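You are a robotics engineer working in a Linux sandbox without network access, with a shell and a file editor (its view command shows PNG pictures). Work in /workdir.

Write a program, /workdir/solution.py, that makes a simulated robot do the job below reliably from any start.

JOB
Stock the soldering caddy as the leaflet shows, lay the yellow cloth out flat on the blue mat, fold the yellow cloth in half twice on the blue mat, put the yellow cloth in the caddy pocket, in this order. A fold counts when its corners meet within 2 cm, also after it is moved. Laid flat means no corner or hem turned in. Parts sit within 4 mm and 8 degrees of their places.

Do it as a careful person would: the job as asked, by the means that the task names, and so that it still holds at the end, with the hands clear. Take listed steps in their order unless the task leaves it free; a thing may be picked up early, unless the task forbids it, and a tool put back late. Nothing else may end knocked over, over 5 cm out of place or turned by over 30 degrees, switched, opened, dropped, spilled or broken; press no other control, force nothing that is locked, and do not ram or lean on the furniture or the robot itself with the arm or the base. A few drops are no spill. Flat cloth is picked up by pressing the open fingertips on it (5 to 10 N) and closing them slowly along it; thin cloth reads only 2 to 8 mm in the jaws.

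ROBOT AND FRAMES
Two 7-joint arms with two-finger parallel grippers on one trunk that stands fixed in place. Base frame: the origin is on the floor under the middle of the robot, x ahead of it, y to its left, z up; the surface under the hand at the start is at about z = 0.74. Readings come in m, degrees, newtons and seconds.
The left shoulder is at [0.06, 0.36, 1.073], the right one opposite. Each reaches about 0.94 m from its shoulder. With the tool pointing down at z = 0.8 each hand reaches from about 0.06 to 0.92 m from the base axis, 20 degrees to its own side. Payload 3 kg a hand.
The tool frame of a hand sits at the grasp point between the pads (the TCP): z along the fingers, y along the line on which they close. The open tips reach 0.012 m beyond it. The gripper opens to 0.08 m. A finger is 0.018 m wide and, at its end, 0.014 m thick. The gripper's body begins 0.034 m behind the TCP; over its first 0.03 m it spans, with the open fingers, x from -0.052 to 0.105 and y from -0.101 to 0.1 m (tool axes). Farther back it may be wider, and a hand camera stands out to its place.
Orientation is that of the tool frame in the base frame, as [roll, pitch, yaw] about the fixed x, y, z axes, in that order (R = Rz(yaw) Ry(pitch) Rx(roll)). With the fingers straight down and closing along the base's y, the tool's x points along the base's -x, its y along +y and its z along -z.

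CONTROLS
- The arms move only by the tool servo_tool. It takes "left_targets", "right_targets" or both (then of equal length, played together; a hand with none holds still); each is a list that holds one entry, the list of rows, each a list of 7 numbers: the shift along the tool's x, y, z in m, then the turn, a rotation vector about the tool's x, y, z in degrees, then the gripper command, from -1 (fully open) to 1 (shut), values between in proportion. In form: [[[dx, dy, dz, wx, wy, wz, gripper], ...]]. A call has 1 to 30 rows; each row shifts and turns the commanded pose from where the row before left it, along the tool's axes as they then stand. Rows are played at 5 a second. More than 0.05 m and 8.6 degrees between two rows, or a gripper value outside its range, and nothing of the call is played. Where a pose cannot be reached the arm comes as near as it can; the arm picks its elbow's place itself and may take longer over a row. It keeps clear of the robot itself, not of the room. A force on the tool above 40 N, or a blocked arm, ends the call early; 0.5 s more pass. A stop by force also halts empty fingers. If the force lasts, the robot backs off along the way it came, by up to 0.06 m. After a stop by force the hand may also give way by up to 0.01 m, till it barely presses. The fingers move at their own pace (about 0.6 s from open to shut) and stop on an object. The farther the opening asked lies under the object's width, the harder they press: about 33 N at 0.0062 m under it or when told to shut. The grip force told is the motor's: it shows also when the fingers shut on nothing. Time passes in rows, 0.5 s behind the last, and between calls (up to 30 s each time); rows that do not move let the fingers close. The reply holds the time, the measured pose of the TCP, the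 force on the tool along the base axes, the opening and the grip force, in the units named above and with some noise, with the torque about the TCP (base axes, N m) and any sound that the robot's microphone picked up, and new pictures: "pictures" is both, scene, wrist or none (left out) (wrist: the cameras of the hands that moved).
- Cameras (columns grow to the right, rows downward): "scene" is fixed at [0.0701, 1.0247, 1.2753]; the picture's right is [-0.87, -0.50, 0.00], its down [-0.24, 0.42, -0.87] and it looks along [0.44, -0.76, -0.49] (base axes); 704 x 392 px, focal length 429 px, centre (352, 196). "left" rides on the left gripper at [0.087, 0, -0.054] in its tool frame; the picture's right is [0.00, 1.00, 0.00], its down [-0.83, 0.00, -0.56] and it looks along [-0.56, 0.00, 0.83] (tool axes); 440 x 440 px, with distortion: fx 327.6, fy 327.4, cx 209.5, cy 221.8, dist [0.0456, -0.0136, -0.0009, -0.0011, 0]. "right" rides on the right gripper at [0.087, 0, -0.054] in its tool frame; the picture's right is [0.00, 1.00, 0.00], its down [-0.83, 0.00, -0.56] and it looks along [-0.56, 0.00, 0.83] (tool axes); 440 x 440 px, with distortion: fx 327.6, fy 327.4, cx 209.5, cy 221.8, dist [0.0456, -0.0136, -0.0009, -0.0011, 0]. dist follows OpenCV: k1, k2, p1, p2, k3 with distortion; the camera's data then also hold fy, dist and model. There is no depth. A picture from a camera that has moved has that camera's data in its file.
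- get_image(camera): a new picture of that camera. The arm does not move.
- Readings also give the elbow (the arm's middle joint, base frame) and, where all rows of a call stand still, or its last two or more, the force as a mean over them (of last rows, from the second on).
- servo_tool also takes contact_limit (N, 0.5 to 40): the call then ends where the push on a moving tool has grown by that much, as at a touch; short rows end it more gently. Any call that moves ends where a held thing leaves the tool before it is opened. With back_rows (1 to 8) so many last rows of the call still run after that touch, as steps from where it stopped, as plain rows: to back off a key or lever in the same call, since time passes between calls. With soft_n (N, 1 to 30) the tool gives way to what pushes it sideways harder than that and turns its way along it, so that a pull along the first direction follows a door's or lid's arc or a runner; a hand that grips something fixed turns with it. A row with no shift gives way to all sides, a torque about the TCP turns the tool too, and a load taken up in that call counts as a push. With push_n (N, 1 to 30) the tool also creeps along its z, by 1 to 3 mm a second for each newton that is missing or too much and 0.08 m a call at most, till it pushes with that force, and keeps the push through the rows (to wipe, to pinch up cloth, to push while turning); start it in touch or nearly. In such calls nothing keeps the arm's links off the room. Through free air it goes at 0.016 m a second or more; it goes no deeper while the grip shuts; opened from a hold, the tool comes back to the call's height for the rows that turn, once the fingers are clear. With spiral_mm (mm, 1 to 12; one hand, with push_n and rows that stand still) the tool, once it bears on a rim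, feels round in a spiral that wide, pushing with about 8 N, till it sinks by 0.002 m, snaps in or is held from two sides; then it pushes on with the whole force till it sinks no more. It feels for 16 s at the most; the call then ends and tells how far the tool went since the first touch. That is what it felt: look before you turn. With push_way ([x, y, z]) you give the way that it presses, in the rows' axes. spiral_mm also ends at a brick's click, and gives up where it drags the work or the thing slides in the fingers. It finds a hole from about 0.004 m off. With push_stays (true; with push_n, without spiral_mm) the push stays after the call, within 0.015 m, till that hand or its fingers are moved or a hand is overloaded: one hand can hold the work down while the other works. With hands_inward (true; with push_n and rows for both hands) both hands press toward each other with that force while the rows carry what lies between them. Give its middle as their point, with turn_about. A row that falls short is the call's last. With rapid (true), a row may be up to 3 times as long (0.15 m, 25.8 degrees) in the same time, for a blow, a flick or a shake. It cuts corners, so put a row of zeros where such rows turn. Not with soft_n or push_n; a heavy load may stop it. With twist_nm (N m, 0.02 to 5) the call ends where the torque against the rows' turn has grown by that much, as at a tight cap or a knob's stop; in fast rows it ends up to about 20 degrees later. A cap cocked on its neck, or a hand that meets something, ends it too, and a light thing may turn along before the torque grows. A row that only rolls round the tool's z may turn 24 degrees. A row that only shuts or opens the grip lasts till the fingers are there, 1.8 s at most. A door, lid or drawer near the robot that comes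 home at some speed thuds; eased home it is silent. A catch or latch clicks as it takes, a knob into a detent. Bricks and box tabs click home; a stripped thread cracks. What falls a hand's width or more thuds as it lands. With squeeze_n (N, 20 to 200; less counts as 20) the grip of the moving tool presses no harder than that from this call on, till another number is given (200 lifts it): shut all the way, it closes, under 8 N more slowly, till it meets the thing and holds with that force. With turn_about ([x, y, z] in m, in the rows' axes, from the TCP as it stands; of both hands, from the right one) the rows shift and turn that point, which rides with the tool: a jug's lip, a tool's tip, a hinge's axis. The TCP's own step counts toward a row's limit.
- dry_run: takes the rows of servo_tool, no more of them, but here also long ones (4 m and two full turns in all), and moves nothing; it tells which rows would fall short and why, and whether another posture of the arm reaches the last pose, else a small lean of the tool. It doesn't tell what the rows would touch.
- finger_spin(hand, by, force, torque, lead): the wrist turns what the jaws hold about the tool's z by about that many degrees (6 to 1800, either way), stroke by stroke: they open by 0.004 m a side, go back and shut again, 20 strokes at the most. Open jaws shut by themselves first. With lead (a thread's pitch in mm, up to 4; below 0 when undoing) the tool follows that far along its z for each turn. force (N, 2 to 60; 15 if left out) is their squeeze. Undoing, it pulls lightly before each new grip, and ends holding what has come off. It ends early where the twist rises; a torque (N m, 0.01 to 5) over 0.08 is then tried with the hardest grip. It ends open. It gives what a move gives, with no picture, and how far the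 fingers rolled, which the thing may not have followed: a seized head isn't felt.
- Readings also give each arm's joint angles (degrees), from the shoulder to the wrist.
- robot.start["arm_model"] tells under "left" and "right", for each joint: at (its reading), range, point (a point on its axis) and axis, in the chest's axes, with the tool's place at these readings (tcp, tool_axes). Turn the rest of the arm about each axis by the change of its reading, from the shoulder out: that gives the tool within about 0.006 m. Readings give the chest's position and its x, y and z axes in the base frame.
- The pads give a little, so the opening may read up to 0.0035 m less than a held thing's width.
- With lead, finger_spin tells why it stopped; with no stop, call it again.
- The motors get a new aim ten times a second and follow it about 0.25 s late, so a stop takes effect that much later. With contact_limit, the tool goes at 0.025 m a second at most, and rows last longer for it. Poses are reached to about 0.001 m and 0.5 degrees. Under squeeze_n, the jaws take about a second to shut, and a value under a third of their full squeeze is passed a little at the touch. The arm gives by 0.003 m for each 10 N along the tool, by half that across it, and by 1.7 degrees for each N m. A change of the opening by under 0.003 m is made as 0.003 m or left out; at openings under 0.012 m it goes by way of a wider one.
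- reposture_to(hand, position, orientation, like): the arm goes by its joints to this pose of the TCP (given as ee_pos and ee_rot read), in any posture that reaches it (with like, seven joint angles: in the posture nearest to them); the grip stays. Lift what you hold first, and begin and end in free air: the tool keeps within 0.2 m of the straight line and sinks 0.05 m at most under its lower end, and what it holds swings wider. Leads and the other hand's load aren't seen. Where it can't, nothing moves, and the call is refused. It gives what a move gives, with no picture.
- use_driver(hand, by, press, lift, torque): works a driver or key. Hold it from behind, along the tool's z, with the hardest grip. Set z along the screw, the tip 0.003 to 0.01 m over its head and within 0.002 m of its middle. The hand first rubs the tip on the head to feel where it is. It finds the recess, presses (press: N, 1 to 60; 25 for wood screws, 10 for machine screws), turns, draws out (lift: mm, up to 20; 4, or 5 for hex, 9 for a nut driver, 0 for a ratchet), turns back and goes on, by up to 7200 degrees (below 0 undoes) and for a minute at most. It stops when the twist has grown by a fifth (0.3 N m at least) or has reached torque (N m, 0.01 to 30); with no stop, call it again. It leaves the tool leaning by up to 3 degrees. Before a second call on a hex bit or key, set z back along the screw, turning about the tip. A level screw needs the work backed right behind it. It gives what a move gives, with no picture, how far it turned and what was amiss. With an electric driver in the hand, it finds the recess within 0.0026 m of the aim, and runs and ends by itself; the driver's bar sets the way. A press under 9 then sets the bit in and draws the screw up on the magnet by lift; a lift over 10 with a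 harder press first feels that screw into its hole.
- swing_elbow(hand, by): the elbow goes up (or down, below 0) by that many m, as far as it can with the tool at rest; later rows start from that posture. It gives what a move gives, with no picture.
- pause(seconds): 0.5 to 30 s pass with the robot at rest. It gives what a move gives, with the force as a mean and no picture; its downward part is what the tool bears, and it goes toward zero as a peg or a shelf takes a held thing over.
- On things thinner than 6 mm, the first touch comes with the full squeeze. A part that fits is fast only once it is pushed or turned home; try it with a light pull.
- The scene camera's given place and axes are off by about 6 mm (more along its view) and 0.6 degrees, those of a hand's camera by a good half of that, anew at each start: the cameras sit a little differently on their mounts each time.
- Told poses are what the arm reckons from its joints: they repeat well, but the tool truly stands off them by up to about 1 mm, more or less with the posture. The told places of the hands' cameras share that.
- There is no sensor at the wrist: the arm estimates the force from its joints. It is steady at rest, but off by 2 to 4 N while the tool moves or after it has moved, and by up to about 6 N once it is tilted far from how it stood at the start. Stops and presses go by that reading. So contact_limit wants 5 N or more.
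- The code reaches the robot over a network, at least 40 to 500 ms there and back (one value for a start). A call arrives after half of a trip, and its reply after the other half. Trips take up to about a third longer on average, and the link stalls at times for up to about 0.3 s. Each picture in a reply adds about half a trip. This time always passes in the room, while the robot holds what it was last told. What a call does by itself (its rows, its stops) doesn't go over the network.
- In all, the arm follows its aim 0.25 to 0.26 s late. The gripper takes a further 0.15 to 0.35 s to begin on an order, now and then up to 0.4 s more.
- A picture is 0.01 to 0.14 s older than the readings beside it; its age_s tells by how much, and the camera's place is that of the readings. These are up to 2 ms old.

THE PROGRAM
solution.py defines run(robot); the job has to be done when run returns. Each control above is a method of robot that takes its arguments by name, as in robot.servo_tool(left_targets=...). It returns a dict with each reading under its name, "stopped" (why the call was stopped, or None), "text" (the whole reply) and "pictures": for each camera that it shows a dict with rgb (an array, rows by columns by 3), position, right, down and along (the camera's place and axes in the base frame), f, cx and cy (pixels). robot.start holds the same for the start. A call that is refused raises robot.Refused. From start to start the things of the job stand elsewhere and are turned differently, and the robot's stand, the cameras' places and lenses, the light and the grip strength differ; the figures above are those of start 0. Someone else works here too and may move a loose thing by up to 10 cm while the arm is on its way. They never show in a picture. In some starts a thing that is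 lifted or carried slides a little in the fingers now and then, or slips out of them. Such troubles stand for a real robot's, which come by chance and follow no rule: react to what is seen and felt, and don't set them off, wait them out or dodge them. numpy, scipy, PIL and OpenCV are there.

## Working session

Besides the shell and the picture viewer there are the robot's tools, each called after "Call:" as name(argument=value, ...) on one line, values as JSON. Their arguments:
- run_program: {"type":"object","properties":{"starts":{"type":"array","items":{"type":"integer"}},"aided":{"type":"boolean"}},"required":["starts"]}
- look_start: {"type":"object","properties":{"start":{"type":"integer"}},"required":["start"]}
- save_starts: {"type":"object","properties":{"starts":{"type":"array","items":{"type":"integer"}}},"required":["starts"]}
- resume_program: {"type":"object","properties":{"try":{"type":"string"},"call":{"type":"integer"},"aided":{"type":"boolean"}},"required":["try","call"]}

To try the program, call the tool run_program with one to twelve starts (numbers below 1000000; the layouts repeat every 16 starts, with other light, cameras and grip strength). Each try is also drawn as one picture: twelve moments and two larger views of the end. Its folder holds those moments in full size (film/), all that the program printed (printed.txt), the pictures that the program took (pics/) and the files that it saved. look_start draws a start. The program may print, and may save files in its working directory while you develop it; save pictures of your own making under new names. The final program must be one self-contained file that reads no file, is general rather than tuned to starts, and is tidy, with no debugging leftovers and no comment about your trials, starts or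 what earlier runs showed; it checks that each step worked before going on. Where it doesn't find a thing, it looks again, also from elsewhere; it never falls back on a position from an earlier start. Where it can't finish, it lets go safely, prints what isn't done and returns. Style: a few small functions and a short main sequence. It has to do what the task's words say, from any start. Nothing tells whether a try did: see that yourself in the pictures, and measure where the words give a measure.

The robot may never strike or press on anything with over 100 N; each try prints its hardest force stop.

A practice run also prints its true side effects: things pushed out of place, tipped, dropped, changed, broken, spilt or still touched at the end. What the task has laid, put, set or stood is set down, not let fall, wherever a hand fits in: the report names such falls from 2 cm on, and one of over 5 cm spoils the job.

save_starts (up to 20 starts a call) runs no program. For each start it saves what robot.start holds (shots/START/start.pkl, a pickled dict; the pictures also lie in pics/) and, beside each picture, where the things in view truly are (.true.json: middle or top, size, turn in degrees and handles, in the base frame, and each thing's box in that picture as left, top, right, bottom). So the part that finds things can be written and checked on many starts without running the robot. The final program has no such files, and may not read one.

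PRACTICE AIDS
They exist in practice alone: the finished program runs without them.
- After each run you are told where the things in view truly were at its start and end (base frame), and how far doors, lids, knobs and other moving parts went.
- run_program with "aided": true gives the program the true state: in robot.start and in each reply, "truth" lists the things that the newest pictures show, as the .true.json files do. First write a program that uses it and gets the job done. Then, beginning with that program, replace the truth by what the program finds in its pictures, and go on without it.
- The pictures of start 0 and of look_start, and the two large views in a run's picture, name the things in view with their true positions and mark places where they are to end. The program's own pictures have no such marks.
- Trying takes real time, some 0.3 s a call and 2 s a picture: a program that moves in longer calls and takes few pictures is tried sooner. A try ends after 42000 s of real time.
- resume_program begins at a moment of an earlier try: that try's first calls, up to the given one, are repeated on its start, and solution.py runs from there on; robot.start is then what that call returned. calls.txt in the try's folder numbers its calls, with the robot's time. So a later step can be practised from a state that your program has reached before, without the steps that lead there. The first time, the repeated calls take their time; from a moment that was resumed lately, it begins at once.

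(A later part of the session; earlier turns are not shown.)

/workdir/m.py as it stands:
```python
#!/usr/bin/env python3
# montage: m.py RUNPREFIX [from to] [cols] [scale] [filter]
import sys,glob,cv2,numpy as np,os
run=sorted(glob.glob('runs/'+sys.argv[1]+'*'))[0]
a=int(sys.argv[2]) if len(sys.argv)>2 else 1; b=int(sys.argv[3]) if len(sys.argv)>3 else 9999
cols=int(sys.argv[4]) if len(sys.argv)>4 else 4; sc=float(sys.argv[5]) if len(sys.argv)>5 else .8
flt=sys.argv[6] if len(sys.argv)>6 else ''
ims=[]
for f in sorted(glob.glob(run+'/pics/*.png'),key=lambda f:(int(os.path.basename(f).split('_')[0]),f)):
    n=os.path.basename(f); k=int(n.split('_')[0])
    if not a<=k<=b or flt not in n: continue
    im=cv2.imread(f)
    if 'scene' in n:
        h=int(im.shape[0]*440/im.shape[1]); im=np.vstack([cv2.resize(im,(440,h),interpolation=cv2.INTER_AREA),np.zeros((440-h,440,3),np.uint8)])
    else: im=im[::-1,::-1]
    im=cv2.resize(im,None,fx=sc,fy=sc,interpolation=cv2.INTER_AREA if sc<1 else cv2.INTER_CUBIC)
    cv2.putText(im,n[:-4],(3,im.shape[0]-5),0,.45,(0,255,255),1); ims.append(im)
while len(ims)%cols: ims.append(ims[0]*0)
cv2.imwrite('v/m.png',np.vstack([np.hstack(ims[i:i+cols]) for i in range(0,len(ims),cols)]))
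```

View /workdir/v/m.png

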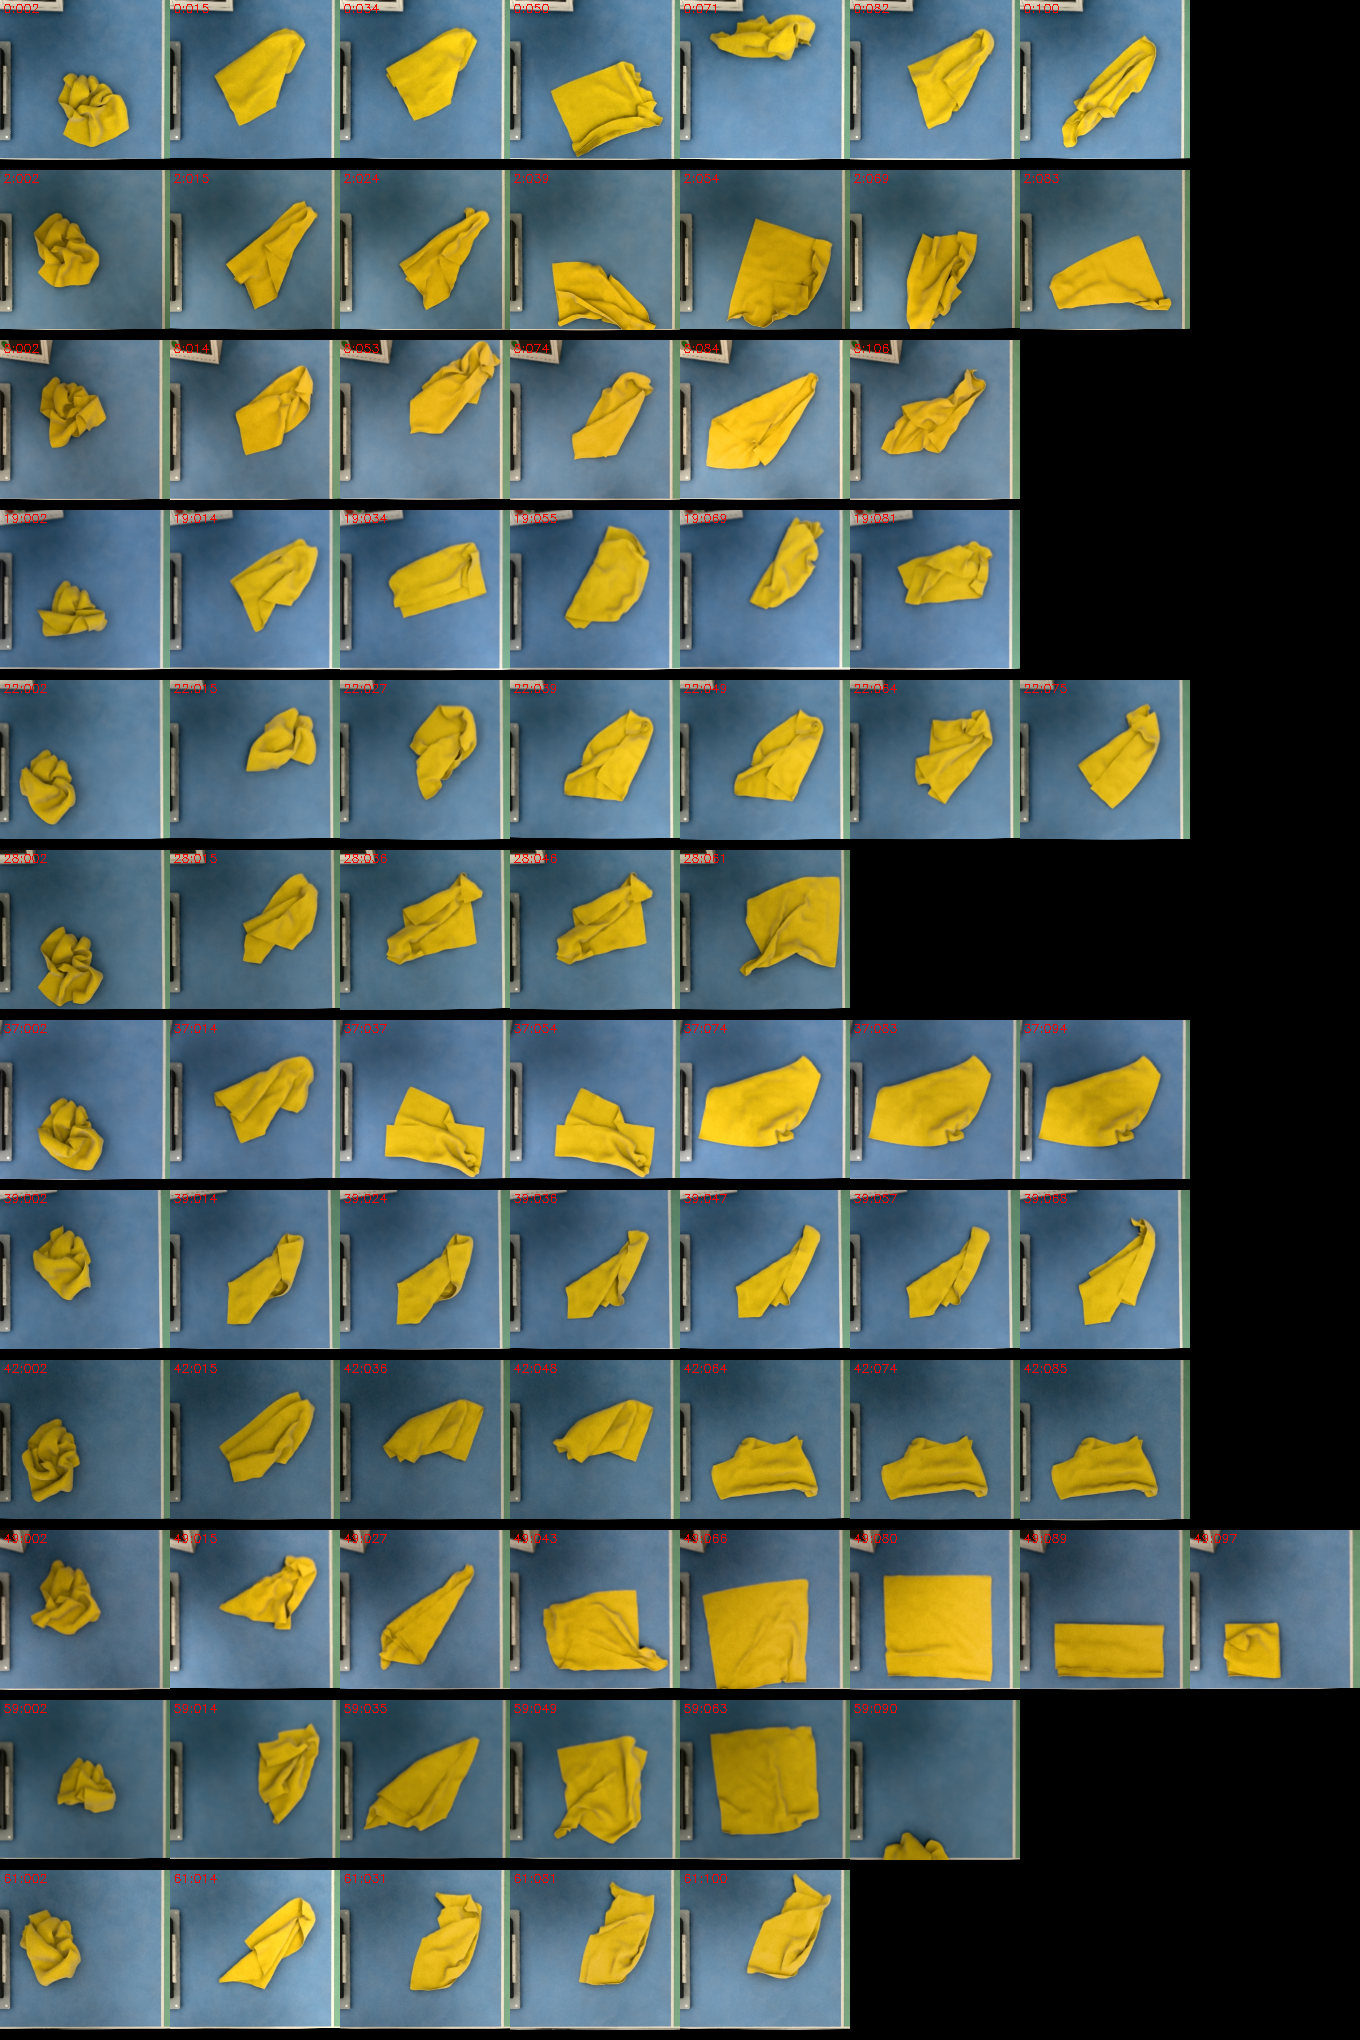

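```bash
cd /workdir
for s in 49 59; do echo "=== $s"; grep -E "pinched|STOP|plan|sweep|SHORT|LAG|flat\?|once|twice|pocket|margins" runs/010_start$s/log.txt | cut -c1-190 | head -32; done; cat exp/e6.py
```

```text
=== 49
  flat? 0.2671 [0.1865, 0.1908, 0.085, 0.1261] [0.0, 0.0079, 0.0014, 0.0038] [0.0368, 0.0175, 0.0071, 0.0129]
  sweep [0.5473, -0.2144]
pinched t 13.1 real 125 | r [0.5795, -0.1829, 0.7557] F [0.4, -1.3, 2.2] w 0.0038
  SHORT 17.7 {'right': [-0.001, -0.001, -0.004, -0.0, 0.141, 0.1]}
  flat? 0.3026 [0.2142, 0.0033, 0.3037, 0.2173] [0.0151, 0.0126, 0.0088, 0.0077] [0.0096, 0.0018, 0.0366, 0.025]
  sweep [0.5753, -0.0952]
pinched t 35.6 real 489 | r [0.59, -0.1349, 0.7547] F [-1.1, 7.2, 6.9] w 0.0026
  SHORT 39.4 {'right': [0.001, -0.004, -0.003, -0.213, 0.212, 0.1]}
  flat? 0.346 [0.1088, 0.1257, 0.2817, 0.3066] [0.0026, 0.0, 0.0, 0.0031] [0.0179, 0.0152, 0.0117, 0.0125]
  plan 0.0663 False left [[0.434, -0.1859], [0.6269, -0.2953]] 1
  SHORT 56.2 {'left': [-0.002, 0.001, 0.003, -0.449, -0.001, -0.123], 'right': [0.0, 0.0, -0.0, 0.008, 0.219, -0.12]}
pinched t 67.6 real 692 | l [0.4542, -0.1492, 0.7545] F [-4.0, -2.4, 8.0] w 0.0036 | r [0.6481, -0.2577, 0.7527] F [-6.0, -6.3, 6.9] w 0.0055
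  flat? 0.6205 [0.3054, 0.1661, 0.2607, 0.2252] [0.0038, 0.0054, 0.0017, 0.0] [0.0134, 0.0148, 0.0177, 0.0493]
  plan 1.0873 True left [[0.5737, -0.0554], [0.6222, -0.2794]] 0
pinched t 99.9 real 914 | r [0.5793, -0.2807, 0.7535] F [5.0, 0.1, 6.0] w 0.0041 | l [0.5362, -0.0765, 0.7532] F [0.6, 2.7, 6.0] w 0.0036
  SHORT 113.5 {'right': [-0.159, -0.125, -0.339, -0.142, -10.173, 77.3], 'left': [-0.138, -0.309, -0.205, -0.035, -0.221, -12.5]}
  SHORT 115.3 {'right': [-0.158, -0.124, -0.337, -0.269, -9.834, 76.7], 'left': [-0.126, -0.284, -0.187, 0.0, -0.0, -11.3]}
  SHORT 116.5 {'right': [-0.157, -0.124, -0.335, -0.267, -9.831, 76.2], 'left': [-0.116, -0.26, -0.172, -0.061, -0.128, -10.5]}
  flat? 0.2315 [0.2311, 0.1856, 0.2021, 0.0374] [0.0005, 0.0033, 0.004, 0.0038] [0.0054, 0.0015, 0.0444, 0.0016]
  sweep [0.4313, -0.3201]
pinched t 125.2 real 1042 | r [0.409, -0.2819, 0.7541] F [2.8, -3.8, 7.0] w 0.0
  flat? 0.8615 [0.2483, 0.2626, 0.2967, 0.2845] [0.0009, 0.0029, 0.0068, 0.0017] [0.0083, 0.0022, 0.0105, 0.0048]
  plan 1.8753 True left [[0.6124, -0.0273], [0.6523, -0.2851]] 0
pinched t 141.3 real 1106 | r [0.6087, -0.2844, 0.7535] F [6.8, 2.0, 6.4] w 0.0031 | l [0.5696, -0.0404, 0.7534] F [0.2, 1.9, 8.0] w 0.0024
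  flat? 0.9481 [0.2856, 0.2732, 0.2991, 0.2896] [0.0017, 0.0034, 0.0034, 0.0015] [0.0041, 0.0072, 0.0031, 0.0057]
  margins [np.float64(0.017699620391943383), np.float64(0.10730118056196568)]
pinched t 172.9 real 1249 | l [0.6181, -0.0612, 0.7536] F [1.1, 0.6, 6.7] w 0.0029 | r [0.619, -0.3233, 0.7536] F [4.4, 0.1, 7.0] w 0.0026
  once [[0.3883, -0.0519], [0.5306, -0.0453], [0.5263, -0.3468], [0.3819, -0.3468]]
pinched t 192.9 real 1332 | r [0.4553, -0.3029, 0.7539] F [1.3, -4.6, 5.5] w 0.0055
  twice [[0.3876, -0.0568], [0.5307, -0.0473], [0.5323, -0.195], [0.3783, -0.2006]]
pinched t 211.6 real 1457 | r [0.4614, -0.0947, 0.7569] F [0.8, 5.1, 5.4] w 0.005
  SHORT 216.3 {'right': [0.0, -0.001, -0.006, -0.497, 0.503, -0.302]}
=== 59
  flat? 0.1836 [0.1625, 0.1328, 0.0665, 0.1267] [0.0041, 0.0009, 0.0, 0.0074] [0.0149, 0.0174, 0.005, 0.0171]
  sweep [0.5084, -0.165]
pinched t 9.8 real 124 | r [0.5373, -0.1977, 0.7561] F [-4.5, 4.0, 7.0] w 0.0037
  SHORT 13.0 {'right': [0.002, -0.002, -0.002, -0.424, 0.283, 0.0]}
  flat? 0.3421 [0.0052, 0.2276, 0.1557, 0.2933] [0.0014, 0.0016, 0.0021, 0.0065] [0.0071, 0.0247, 0.0109, 0.0385]
  sweep [0.6647, -0.2522]
pinched t 43.9 real 593 | r [0.6375, -0.2855, 0.755] F [2.0, 4.0, 7.1] w 0.0121
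  SHORT 48.4 {'right': [-0.002, -0.0, -0.003, -0.14, 0.283, -0.2]}
  flat? 0.4806 [0.2291, 0.1102, 0.3265, 0.2496] [0.0039, 0.0, 0.0148, 0.0] [0.026, 0.0076, 0.0276, 0.0071]
  plan -0.0865 False left [[0.4353, -0.0837], [0.4469, -0.2597]] 0
pinched t 68.7 real 716 | l [0.4786, -0.0757, 0.7538] F [-4.8, 1.0, 8.4] w 0.0037 | r [0.4854, -0.2375, 0.7539] F [-0.7, -1.8, 7.6] w 0.0037
  flat? 0.6316 [0.2348, 0.2447, 0.1816, 0.2436] [0.0, 0.0039, 0.0003, 0.005] [0.038, 0.0298, 0.0086, 0.0369]
  plan 1.0861 False left [[0.6572, -0.1487], [0.6851, -0.3018]] 0
pinched t 95.6 real 879 | l [0.6156, -0.1587, 0.7531] F [6.3, 3.1, 6.1] w 0.0036 | r [0.6434, -0.3132, 0.7551] F [4.4, -2.0, 6.4] w 0.0019
  flat? 0.8927 [0.2743, 0.2774, 0.2719, 0.2495] [0.0074, 0.0019, 0.0065, 0.0011] [0.0265, 0.0051, 0.0082, 0.0101]
  plan 1.9096 True left [[0.6962, -0.1032], [0.7159, -0.3436]] 0
pinched t 121.1 real 1006 | r [0.6728, -0.3394, 0.7537] F [6.4, -1.2, 5.0] w 0.0026 | l [0.6533, -0.107, 0.7531] F [4.9, 3.2, 4.2] w 0.0028
  SHORT 134.4 {'right': [-0.161, -0.138, -0.346, 0.117, -9.92, 79.3], 'left': [-0.139, -0.3, -0.204, 0.004, -0.1, -27.9]}
  SHORT 135.7 {'right': [-0.162, -0.137, -0.346, 0.117, -9.92, 79.4], 'left': [-0.127, -0.275, -0.187, 0.191, 0.116, -25.3]}
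  SHORT 136.4 {'right': [-0.162, -0.138, -0.346, 0.135, -9.822, 79.3], 'left': [-0.116, -0.253, -0.171, -0.077, -0.21, -23.6]}
  flat? 0.1491 [0.1655, 0.1242, 0.1895, 0.0459] [0.0006, 0.0025, 0.0057, 0.0023] [0.0035, 0.0016, 0.0237, 0.005]
  sweep [0.3976, -0.2061]
  STOP 143.9 stopped in row 13 (right hand): the force on the tool passed its limit at 55 N (the readings are from after the stop); the commanded pose is now the m
pinched t 143.9 real 1130 | r [0.4222, -0.2439, 0.7546] F [0.6, -1.1, 3.0] w 0.0022
  SHORT 146.6 {'right': [0.039, -0.119, -0.064, -0.855, -0.692, -6.0]}
  SHORT 147.4 {'right': [0.039, -0.12, -0.064, -0.933, -0.755, -6.0]}
  SHORT 148.1 {'right': [0.039, -0.12, -0.064, -0.933, -0.755, -6.0]}
  flat? 0.1004 [0.1879, 0.0322, 0.1517, 0.0685] [0.0067, 0.0064, 0.0084, 0.0007] [0.0007, 0.0018, 0.036, 0.0015]
  sweep [0.35, -0.2686]
  STOP 164.7 stopped in row 13 (right hand): the force on the tool passed its limit at 69 N (the readings are from after the stop); the commanded pose is now the m
pinched t 164.7 real 1215 | r [0.3696, -0.2411, 0.7553] F [0.4, -0.5, 0.6] w 0.005
L=.28; MAT=.74
def at(xy,z): return np.array([xy[0],xy[1],MAT+z])
def lens(c,yaw,dip):
    R=tool(yaw,34.2-90+dip); return np.array(c)-R@np.array([.087,0,-.054]),R
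def watch(p,yaw,dist,dip=0):
    d=np.r_[toward(yaw)*np.cos(np.radians(dip)),-np.sin(np.radians(dip))]
    return lens(np.array(p)-d*dist,yaw,dip)
def snap(rig,hand,wait=0):
    if wait: rig.now=rig.robot.pause(seconds=wait)
    r=rig.robot.get_image(camera=hand)
    if 'truth' in r: rig.now['truth']=r['truth']
    return View(r['pictures'][hand])
def contour(view):
    outlines,_=cv2.findContours(yellow(view.rgb).astype(np.uint8),cv2.RETR_EXTERNAL,cv2.CHAIN_APPROX_NONE)
    return max(outlines,key=cv2.contourArea)[:,0]
def upright(view,p):
    rays=view.rays(contour(view)); n=unit((p-view.at)*[1,1,0])
    return view.at+rays*(((p-view.at)@n)/(rays@n))[:,None], np.array([-n[1],n[0],0])
def meet(origins,points):
    A=[np.eye(3)-np.outer(unit(p-o),unit(p-o)) for o,p in zip(origins,points)]
    x=np.linalg.solve(sum(A),sum(a@o for a,o in zip(A,origins)))
    return x,max(np.linalg.norm(a@(x-o)) for a,o in zip(A,origins))
def lowest(view,p):
    o,side=upright(view,p); z=o[:,2].min(); tip=o[o[:,2]<z+.0015].mean(0)
    band=o[abs(o[:,2]-z-.022)<.003]@side; band=band[abs(band-tip@side)<.05]
    return tip,np.ptp(band) if len(band) else .05,band.mean()-tip@side if len(band) else 0,side
def corners(rig): return np.array(truth(rig)['own_corners'])
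def run(robot):
    rig=Rig(robot)
    allt={t['name']:t for t in robot.start['truth']}
    bx,by,_=allt['caddy board']['centre']; x0=bx-.185; ye=by-.25
    over=cam_pose([x0+.25,ye-.2,1.22],0,34)
    S=np.array([max(.47,x0+.17),ye-.07]); HL=-90; HR=85
    rig.move(speed=.24,right=over,left=watch(at(S,.36),HL,.40))
    for k in range(3):
        o=cloth_outline(snap(rig,'right'),.755); m=o.mean(0); g=m+toward(-120+100*k)*.025
        rig.move(speed=.24,right=[(at(g,.11),tool(0),.07),(at(g,.04),None)])
        rig.play({'right':[(*rig.pose('right'),j) for j in np.r_[[-.75]*5,np.linspace(-.75,1,7)[1:]]]},push_n=5); say(rig,'heap')
        if rig.width('right')>.001: break
        rig.move(speed=.24,right=over+(.08,))
    top=at(S,.60)
    rig.move(speed=.22,right=[(at(g,.2),None),(top,tool(0))]); say(rig,'hang'); say(rig,'','left')
    obs=[]
    for a in (0,60,120):
        if a: rig.move(right=(top,tool(a)))
        v=snap(rig,'left',.8); tip,w,mid,side=lowest(v,top); T=turn(UP,-a)
        obs.append((top+T@(v.at-top),top+T@(tip-top),w,T@side)); log('view',a,tip,w,mid); cl(rig,'  true')
    tip,err=meet([o[0] for o in obs],[o[1] for o in obs])
    phi=min(range(0,180,3),key=lambda f: sum((o[2]-.003-max(q[2] for q in obs)*abs(o[3][:2]@toward(f)))**2 for o in obs))
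    a=nearest(HL-phi,70,180); tip=top+turn(UP,a)@(tip-top); log('tip',tip,err,phi,a)
    goal=at(S,.30); top=top+(goal-tip)
    rig.move(right=(top,tool(a)),left=watch(goal,HL-28,.27)); say(rig,'present'); say(rig,'','left')
    v1=snap(rig,'left',1); rig.move(left=watch(goal,HL+28,.27)); v2=snap(rig,'left')
    tip,err=meet([v1.at,v2.at],[lowest(v,goal)[0] for v in (v1,v2)]); log('tip',tip,err); cl(rig,'  true')
    R=tool(HL,-120); g=tip+UP*.013+R[:,2]*.002
    rig.move(left=[(g-R[:,2]*.08,R,.05),(g-R[:,2]*.03,None),(g-R[:,2]*.01,None),(g,None)],pictures='both'); say(rig,'near','left')
    rig.grip(0,['left'],pictures='wrist'); say(rig,'A','left'); cl(rig,'  true')
    if rig.width('left')<.001: return
    hold=at(S+[0,.04],.56); pr=rig.pose('right')[0]
    rig.move(left=[(g+[0,.05,.08],tool(HL,-60)),(hold,tool(HL,0))],right=[((pr+at(S+[0,-.14],.42))/2,None),(at(S+[0,-.14],.42),None)]); say(rig,'swap','left')
    rig.grip(.06,['right'])
    rig.move(right=[(at(S+[0,-.25],.46),None,.08),watch(hold-UP*.22,HR,.36,15)]); say(rig,'watch')
    for a in (-90,-60,-30,0,30,60):
        rig.move(left=(hold,tool(a))); v=snap(rig,'right',.7); C=corners(rig)-hold; log('scan',a,C@turn(UP,a))
    say(rig,'scanned','left')
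    C=C@turn(UP,a); d=np.linalg.norm(C,axis=1); side=[i for i in range(4) if .2<d[i]<.31]; mid=(np.array(truth(rig)['centre'])-hold)@turn(UP,a)
    if not side: return
    b=max(side,key=lambda i: np.linalg.norm((C[i]-mid)[:2])); az=heading(C[b]-mid)
    a=np.clip(nearest(HR+180-az,-85),-235,70); log('B',b,az,a)
    rig.move(left=(hold,tool(a))); snap(rig,'right',1.); Bp=corners(rig)[b]
    R=tool(HR,-90); g=Bp+R[:,2]*.008+UP*.012
    rig.move(right=[(g-R[:,2]*.08,R,.045),(g-R[:,2]*.03,None),(g-R[:,2]*.01,None),(g,None)],pictures='both'); say(rig,'near')
    rig.grip(0,['right'],pictures='wrist'); say(rig,'B'); cl(rig,'  true')
    if rig.width('right')<.001: return
    half=(np.linalg.norm(g-hold)-.003)/2; u=toward(12); v=toward(102)
    near=np.array([x0+.025,ye-.095])-v*L/2+u*.015; far=near+u*.31
    rig.move(left=(hold-UP*.03,tool(-78)),right=(at(hold[:2]-v*.18,.4),tool(102,-45)))
    path=[(far,.33),(far,.28),(near+u*.04,.035),(near,.02)]
    rig.move(speed=.15,left=[(at(m+v*half,z),tool(-78)) for m,z in path[:1]],right=[(at(m-v*half,z),tool(102)) for m,z in path[:1]],pictures='both'); cl(rig,'  hang2')
    rig.move(speed=.15,left=[(at(m+v*half,z),tool(-78)) for m,z in path[1:]],right=[(at(m-v*half,z),tool(102)) for m,z in path[1:]],pictures='wrist')
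    rig.grip(.02,['left','right'])
    rig.move(**{h:[(rig.pose(h)[0]+[*-u*.02,.004],None),(rig.pose(h)[0]+[*-u*.03,.08],None)] for h in ('left','right')})
    rig.move(speed=.24,right=over+(.08,),left=(at([x0+.2,ye+.2],.3),tool(-60),.08)); snap(rig,'right'); cl(rig,'end'); say(rig,'end')
```

```bash
cd /workdir && ls runs/008_start0 runs/008_start0/pics | head -40 && ./m.py 008_start0 1 99 6 0.5
```

```text
runs/008_start0:
calls.txt
film
film.png
log.txt
pics
printed.txt
solution.py

runs/008_start0/pics:
000_left.json
000_left.png
000_right.json
000_right.png
000_scene.json
000_scene.png
002_right.json
002_right.png
010_left.json
010_left.png
013_left.json
013_left.png
017_left.json
017_left.png
020_left.json
020_left.png
023_left.json
023_left.png
024_left.json
024_left.png
024_scene.json
024_scene.png
025_left.json
025_left.png
033_right.json
033_right.png
036_right.json
036_right.png
039_right.json
039_right.png
```

View /workdir/v/m.png

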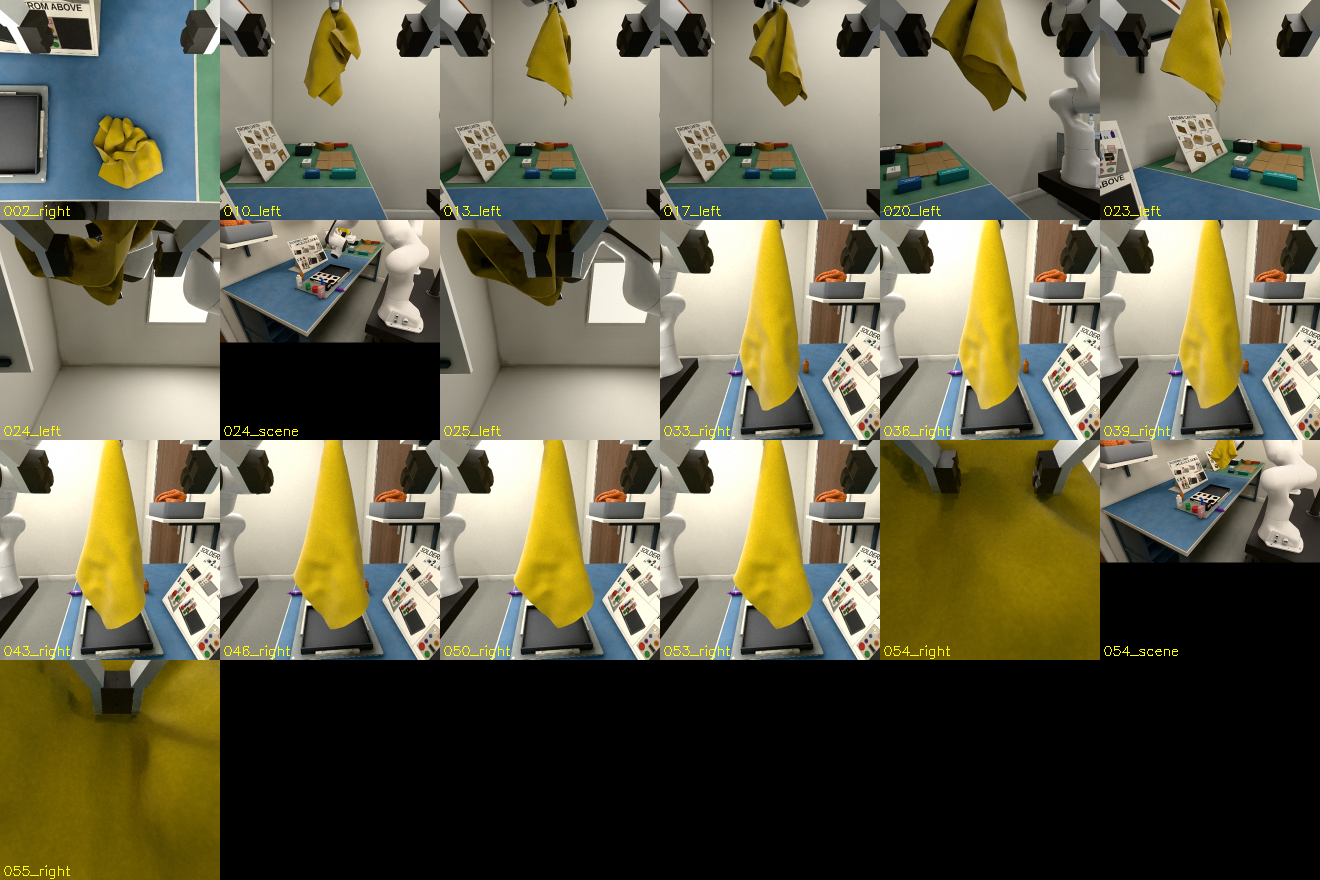

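```bash
cd /workdir && sed -n 58,75p runs/010_start59/calls.txt | cut -c1-420; echo; cat runs/010_start59/printed.txt | head -20 | cut -c1-600; python3 - <<'E'
import pickle,numpy as np
s=pickle.load(open('shots/0/start.pkl','rb'))
print([k for k in s])
for h in ('left','right'):
    print(h, s['arm_model'][h])
E
```

```text
58 135.7 s servo_tool
59 136.4 s servo_tool
60 136.4 s get_image
61 138.6 s servo_tool
62 140.2 s servo_tool
63 143.9 s servo_tool
64 146.6 s servo_tool
65 147.4 s servo_tool
66 148.1 s servo_tool
67 148.9 s servo_tool
68 152.2 s servo_tool
69 154.2 s servo_tool
70 154.2 s get_image
71 159.6 s servo_tool
72 161.2 s servo_tool
73 164.7 s servo_tool
74 169.5 s servo_tool
75 173.1 s servo_tool

['stopped', 'text', 't', 'left_ee_pos', 'left_ee_rot', 'left_ft_force', 'left_ft_torque', 'left_grip_width', 'left_gripper_force', 'left_joint angles', 'left_elbow', 'right_ee_pos', 'right_ee_rot', 'right_ft_force', 'right_ft_torque', 'right_grip_width', 'right_gripper_force', 'right_joint angles', 'right_elbow', 'chest position', 'chest axes', 'pictures', 'arm_model']
left {'at': [4.35, 4.44, 2.1, 124.86, -0.21, 50.7, 6.71], 'range': [[-164.0, 164.0], [-99.0, 99.0], [-164.0, 164.0], [6.0, 174.0], [-164.0, 164.0], [-33.0, 179.0], [-209.0, 119.0]], 'point': [[0.06, 0.36, 0.0], [0.06, 0.36, 0.0], [0.0844, 0.3581, 0.3151], [0.1661, 0.3489, 0.3087], [0.5133, 0.3092, 0.1293], [0.5133, 0.3092, 0.1293], [0.6007, 0.2991, 0.0223]], 'axis': [[0.0, 0.0, -1.0], [0.0758, 0.9971, 0.0], [-0.0772, 0.0059, -0.997], [0.1121, 0.9937, -0.0028], [-0.7687, 0.0886, 0.6334], [0.1144, 0.9934, -0.0001], [0.0001, 0.0, 1.0]], 'slides': [False, False, False, False, False, False, False], 'tcp': [0.6007, 0.2991, -0.0777], 'tool_axes': [[-1.0, -0.0024, 0.0001], [-0.0024, 1.0, 0.0], [-0.0001, 0.0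, -1.0]]}
right {'at': [21.05, 2.0, 4.29, 117.39, -0.19, 60.6, 25.49], 'range': [[-164.0, 164.0], [-99.0, 99.0], [-164.0, 164.0], [6.0, 174.0], [-164.0, 164.0], [-33.0, 179.0], [-209.0, 119.0]], 'point': [[0.06, -0.36, 0.0], [0.06, -0.36, 0.0], [0.0703, -0.356, 0.3158], [0.1448, -0.3208, 0.3129], [0.4837, -0.16, 0.1964], [0.4837, -0.16, 0.1964], [0.5632, -0.1223, 0.0894]], 'axis': [[0.0, 0.0, 1.0], [-0.3591, 0.9333, 0.0], [0.0325, 0.0125, 0.9994], [-0.4278, 0.9039, 0.0026], [0.787, 0.3739, -0.4906], [-0.4293, 0.9032, -0.0002], [0.0003, -0.0001, -1.0]], 'slides': [False, False, False, False, False, False, False], 'tcp': [0.5632, -0.1223, -0.0106], 'tool_axes': [[-1.0, 0.0012, -0.0003], [0.0012, 1.0, -0.0001], [0.0003, -0.0001, -1.0]]}
```

```bash
cd /workdir && ls runs/010_start59/film && python3 - <<'E'
import cv2,glob,numpy as np
fs=sorted(glob.glob('runs/010_start59/film/*.png'))
print(cv2.imread(fs[0]).shape)
ims=[cv2.imread(f) for f in fs[6:12]]
ims=[cv2.resize(i,(640,int(640*i.shape[0]/i.shape[1]))) for i in ims]
cv2.imwrite('v/m.png',np.vstack([np.hstack(ims[i:i+2]) for i in (0,2,4)]))
E
```

```text
00_0s.png
01_13s.png
02_37s.png
03_49s.png
04_63s.png
05_74s.png
06_96s.png
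07_113s.png
08_129s.png
09_144s.png
10_161s.png
11_176s.png
(400, 640, 3)
```

View /workdir/v/m.png

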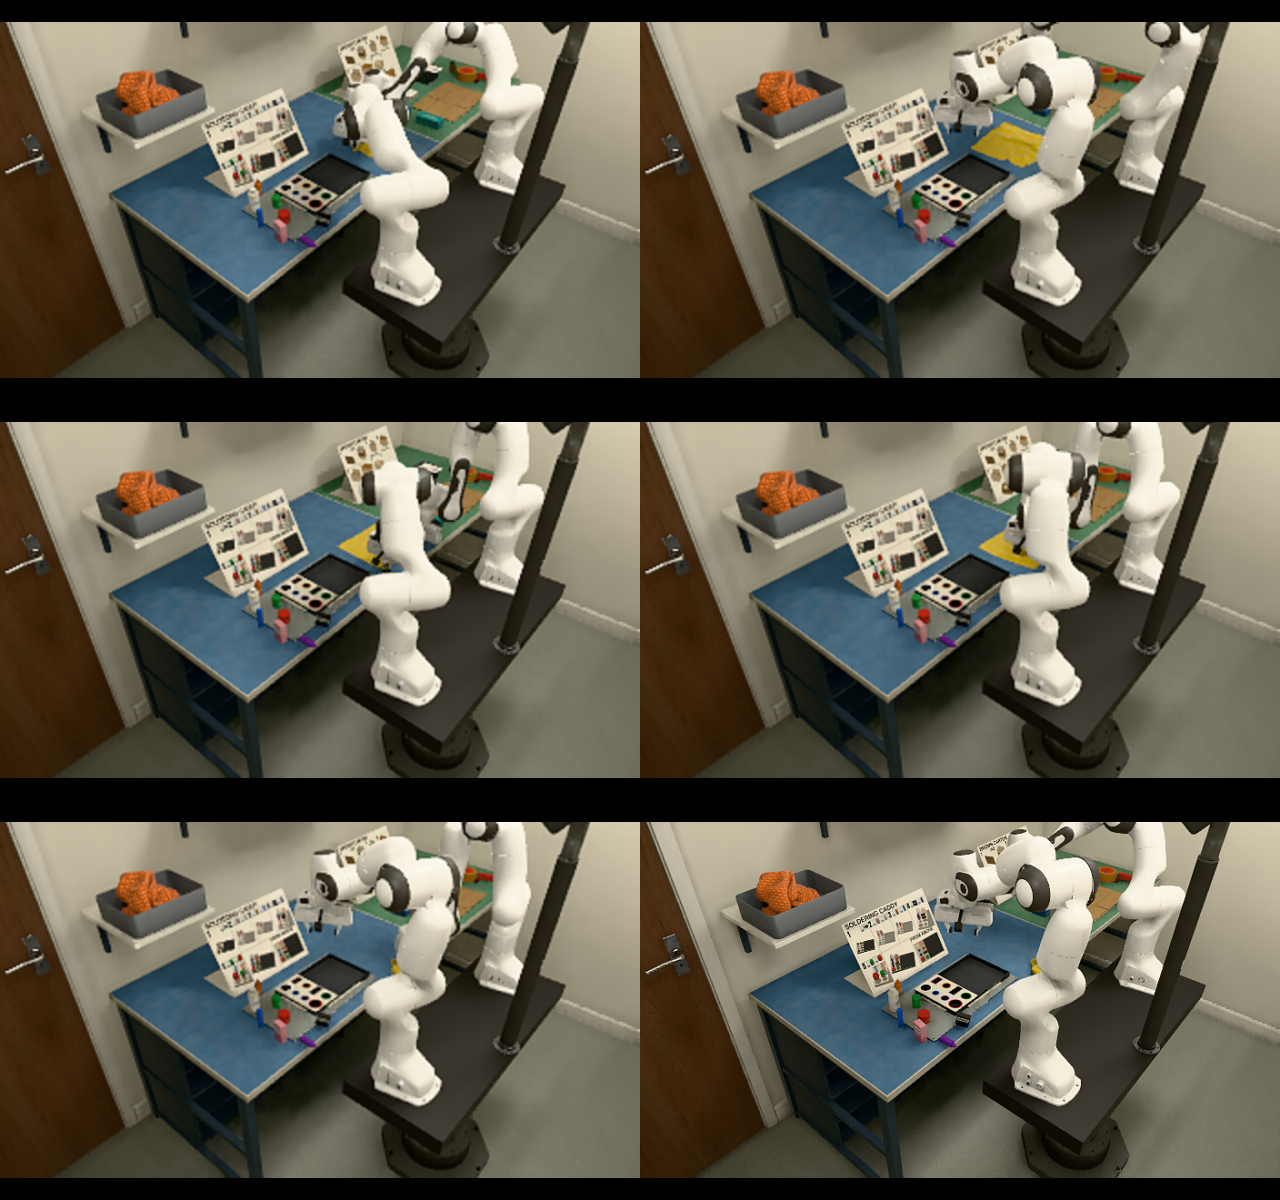

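```bash
cd /workdir && for r in 009 010; do for d in runs/${r}_start*; do awk -v n=$d '/^  (sweep|plan)|margins|once|twice/{k=$1} /STOP/{s=$0; sub(/\(the readings.*/,"",s); getline; split($0,a,"|"); print substr(n,6),k,substr(s,8,110), (match($0,/w [0-9.]+/)?substr($0,RSTART,RLENGTH):"")}' $d/log.txt; done; done | sed 's/the force on the tool passed its limit at//; s/stopped in//' | cut -c1-130; grep -h pinched runs/010_start{49,59,61}/log.txt | wc -l;  grep -h pinched runs/009*/log.txt | wc -l; grep -E "pinched|STOP|plan|sweep|SHORT" runs/010_start61/log.txt | cut -c1-170
```

```text
009_start17 plan 165.3  row 12 (left hand): the held thing left the tool; the commanded pose is now the measured one w 0.0053
009_start17 plan 198.0  row 12 (right hand): the held thing left the tool; the commanded pose is now the measured one w 0.0025
009_start2 plan 87.4  row 14 (left hand):  48 N  w 0.0018
009_start23 plan 98.3  row 11 (right hand): the held thing left the tool; the commanded pose is now the measured one w 0.0109
009_start23 plan 125.9  row 3 (right hand):  40 N  
009_start23 plan 168.2  row 9 (right hand):  44 N  w 0.0031
009_start8  3.6  row 9 (right hand): the arm was blocked (forearm on something outside); the commanded pose is n 
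010_start0 sweep 45.2  row 12 (right hand):  52 N  w 0.0114
010_start0 plan 97.6  row 12 (right hand): the arm was blocked (forearm on the other arm); the commanded pose is now w 0.0024
010_start0 sweep 158.6  row 15 (right hand):  62 N  w 0.0021
010_start0 sweep 180.5  row 15 (right hand):  51 N  w 0.0022
010_start2 plan 88.3  row 14 (right hand): the arm was blocked (forearm on the other arm); the commanded pose is now w 0.0032
010_start2 plan 90.9  row 8 (left hand): the arm was blocked (arm near the other arm); the commanded pose is now the w 0.0031
010_start22 sweep 131.3  row 16 (right hand):  52 N  w 0.0045
010_start22 sweep 153.4  row 8 (right hand):  49 N  w 0.003
010_start28 plan 81.6  row 9 (right hand):  78 N  w 0.0078
010_start37 plan 145.6  row 8 (right hand):  84 N  w 0.0031
010_start39 sweep 12.6  row 12 (right hand):  47 N  w 0.0023
010_start39 sweep 31.8  row 6 (right hand):  47 N  w 0.0
010_start39 sweep 72.9  row 9 (right hand):  78 N  w 0.0124
010_start39 sweep 93.8  row 8 (right hand):  51 N  w 0.0
010_start39 sweep 130.8  row 9 (right hand):  58 N  w 0.0129
010_start42 plan 69.0  row 5 (right hand):  68 N  w 0.0002
010_start49 twice 225.6  row 14 (right hand):  48 N  
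010_start59 sweep 143.9  row 13 (right hand):  55 N  w 0.0022
010_start59 sweep 164.7  row 13 (right hand):  69 N  w 0.005
010_start61 sweep 11.2  row 12 (right hand):  53 N  w 0.0035
010_start8 plan 160.8  row 14 (left hand):  49 N  w 0.0036
22
22
  sweep [0.4767, -0.174]
  STOP 11.2 stopped in row 12 (right hand): the force on the tool passed its limit at 53 N (the readings are from after the stop); the commanded pose is now the m
pinched t 11.2 real 108 | r [0.5102, -0.1772, 0.7551] F [3.2, -0.4, 2.6] w 0.0035
  plan -0.2602 False left [[0.4941, -0.1943], [0.6679, -0.3364]] 4
  sweep [0.4684, -0.3082]
pinched t 34.5 real 411 | r [0.5099, -0.2898, 0.7563] F [-4.4, -4.0, 10.5] w 0.0043
  plan 0.6193 False left [[0.4769, -0.2453], [0.7236, -0.3417]] 4
pinched t 67.7 real 692 | l [0.4744, -0.2902, 0.7533] F [0.2, 5.5, 8.4] w 0.0023 | r [0.6815, -0.3362, 0.7552] F [4.7, 0.9, 6.0] w 0.0041
  SHORT 75.8 {'right': [0.098, -0.055, -0.182, 0.3, -8.834, 70.799], 'left': [-0.084, -0.448, -0.138, -2.351, -0.352, 53.888]}
  SHORT 77.3 {'right': [0.09, -0.05, -0.166, 0.013, -8.121, 64.388], 'left': [-0.08, -0.432, -0.133, -2.149, -0.199, 51.891]}
  SHORT 78.1 {'right': [0.08, -0.045, -0.15, -0.171, -7.285, 57.569], 'left': [-0.079, -0.425, -0.131, -2.251, -0.146, 50.89]}
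  plan 0.3775 False left [[0.4597, -0.2573], [0.659, -0.3162]] 0
  SHORT 85.7 {'left': [-0.005, 0.001, 0.005, -0.108, 0.126, -0.851], 'right': [-0.0, 0.001, -0.0, 0.217, 0.043, 0.136]}
pinched t 92.5 real 811 | l [0.4634, -0.3021, 0.7534] F [-0.9, 3.4, 4.0] w 0.0029 | r [0.65, -0.358, 0.7551] F [1.2, 4.4, 8.0] w 0.0029
  SHORT 100.0 {'right': [0.083, -0.076, -0.165, 0.017, -8.918, 145.405], 'left': [-0.077, -0.438, -0.131, -1.239, -1.159, 58.087]}
  SHORT 101.3 {'right': [0.079, -0.073, -0.156, 0.334, -8.423, 138.31], 'left': [-0.076, -0.432, -0.129, -1.258, -1.244, 57.386]}
  SHORT 102.2 {'right': [0.075, -0.069, -0.149, 0.335, -8.109, 131.316], 'left': [-0.075, -0.428, -0.128, -1.271, -1.231, 56.786]}
  plan -0.2881 False left [[0.4639, -0.2468], [0.6836, -0.3258]] 6
  sweep [0.476, -0.242]
  SHORT 107.0 {'right': [0.085, -0.079, 0.135, 2.05, 2.211, 103.024]}
  SHORT 108.4 {'right': [0.085, -0.079, 0.135, 2.05, 2.211, 103.024]}
  SHORT 109.2 {'right': [0.085, -0.079, 0.135, 2.05, 2.211, 103.024]}
  plan 0.4559 False left [[0.4781, -0.2583], [0.6495, -0.4406]] 6
pinched t 131.4 real 981 | l [0.5214, -0.2679, 0.7534] F [-3.7, 0.4, 8.0] w 0.0026 | r [0.6626, -0.4001, 0.7556] F [-2.7, -6.3, 5.7] w 0.0049
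  plan 0.4036 True left [[0.5062, -0.2542], [0.6994, -0.46]] 0
pinched t 156.7 real 1074 | l [0.5486, -0.2455, 0.7538] F [-3.9, -2.6, 5.7] w 0.0032 | r [0.7232, -0.4237, 0.7551] F [-4.5, -4.3, 6.5] w 0.0017
```

```bash
cd /workdir && ./m.py 010_start49 67 120 6 0.5
```

```text
(no output)
```

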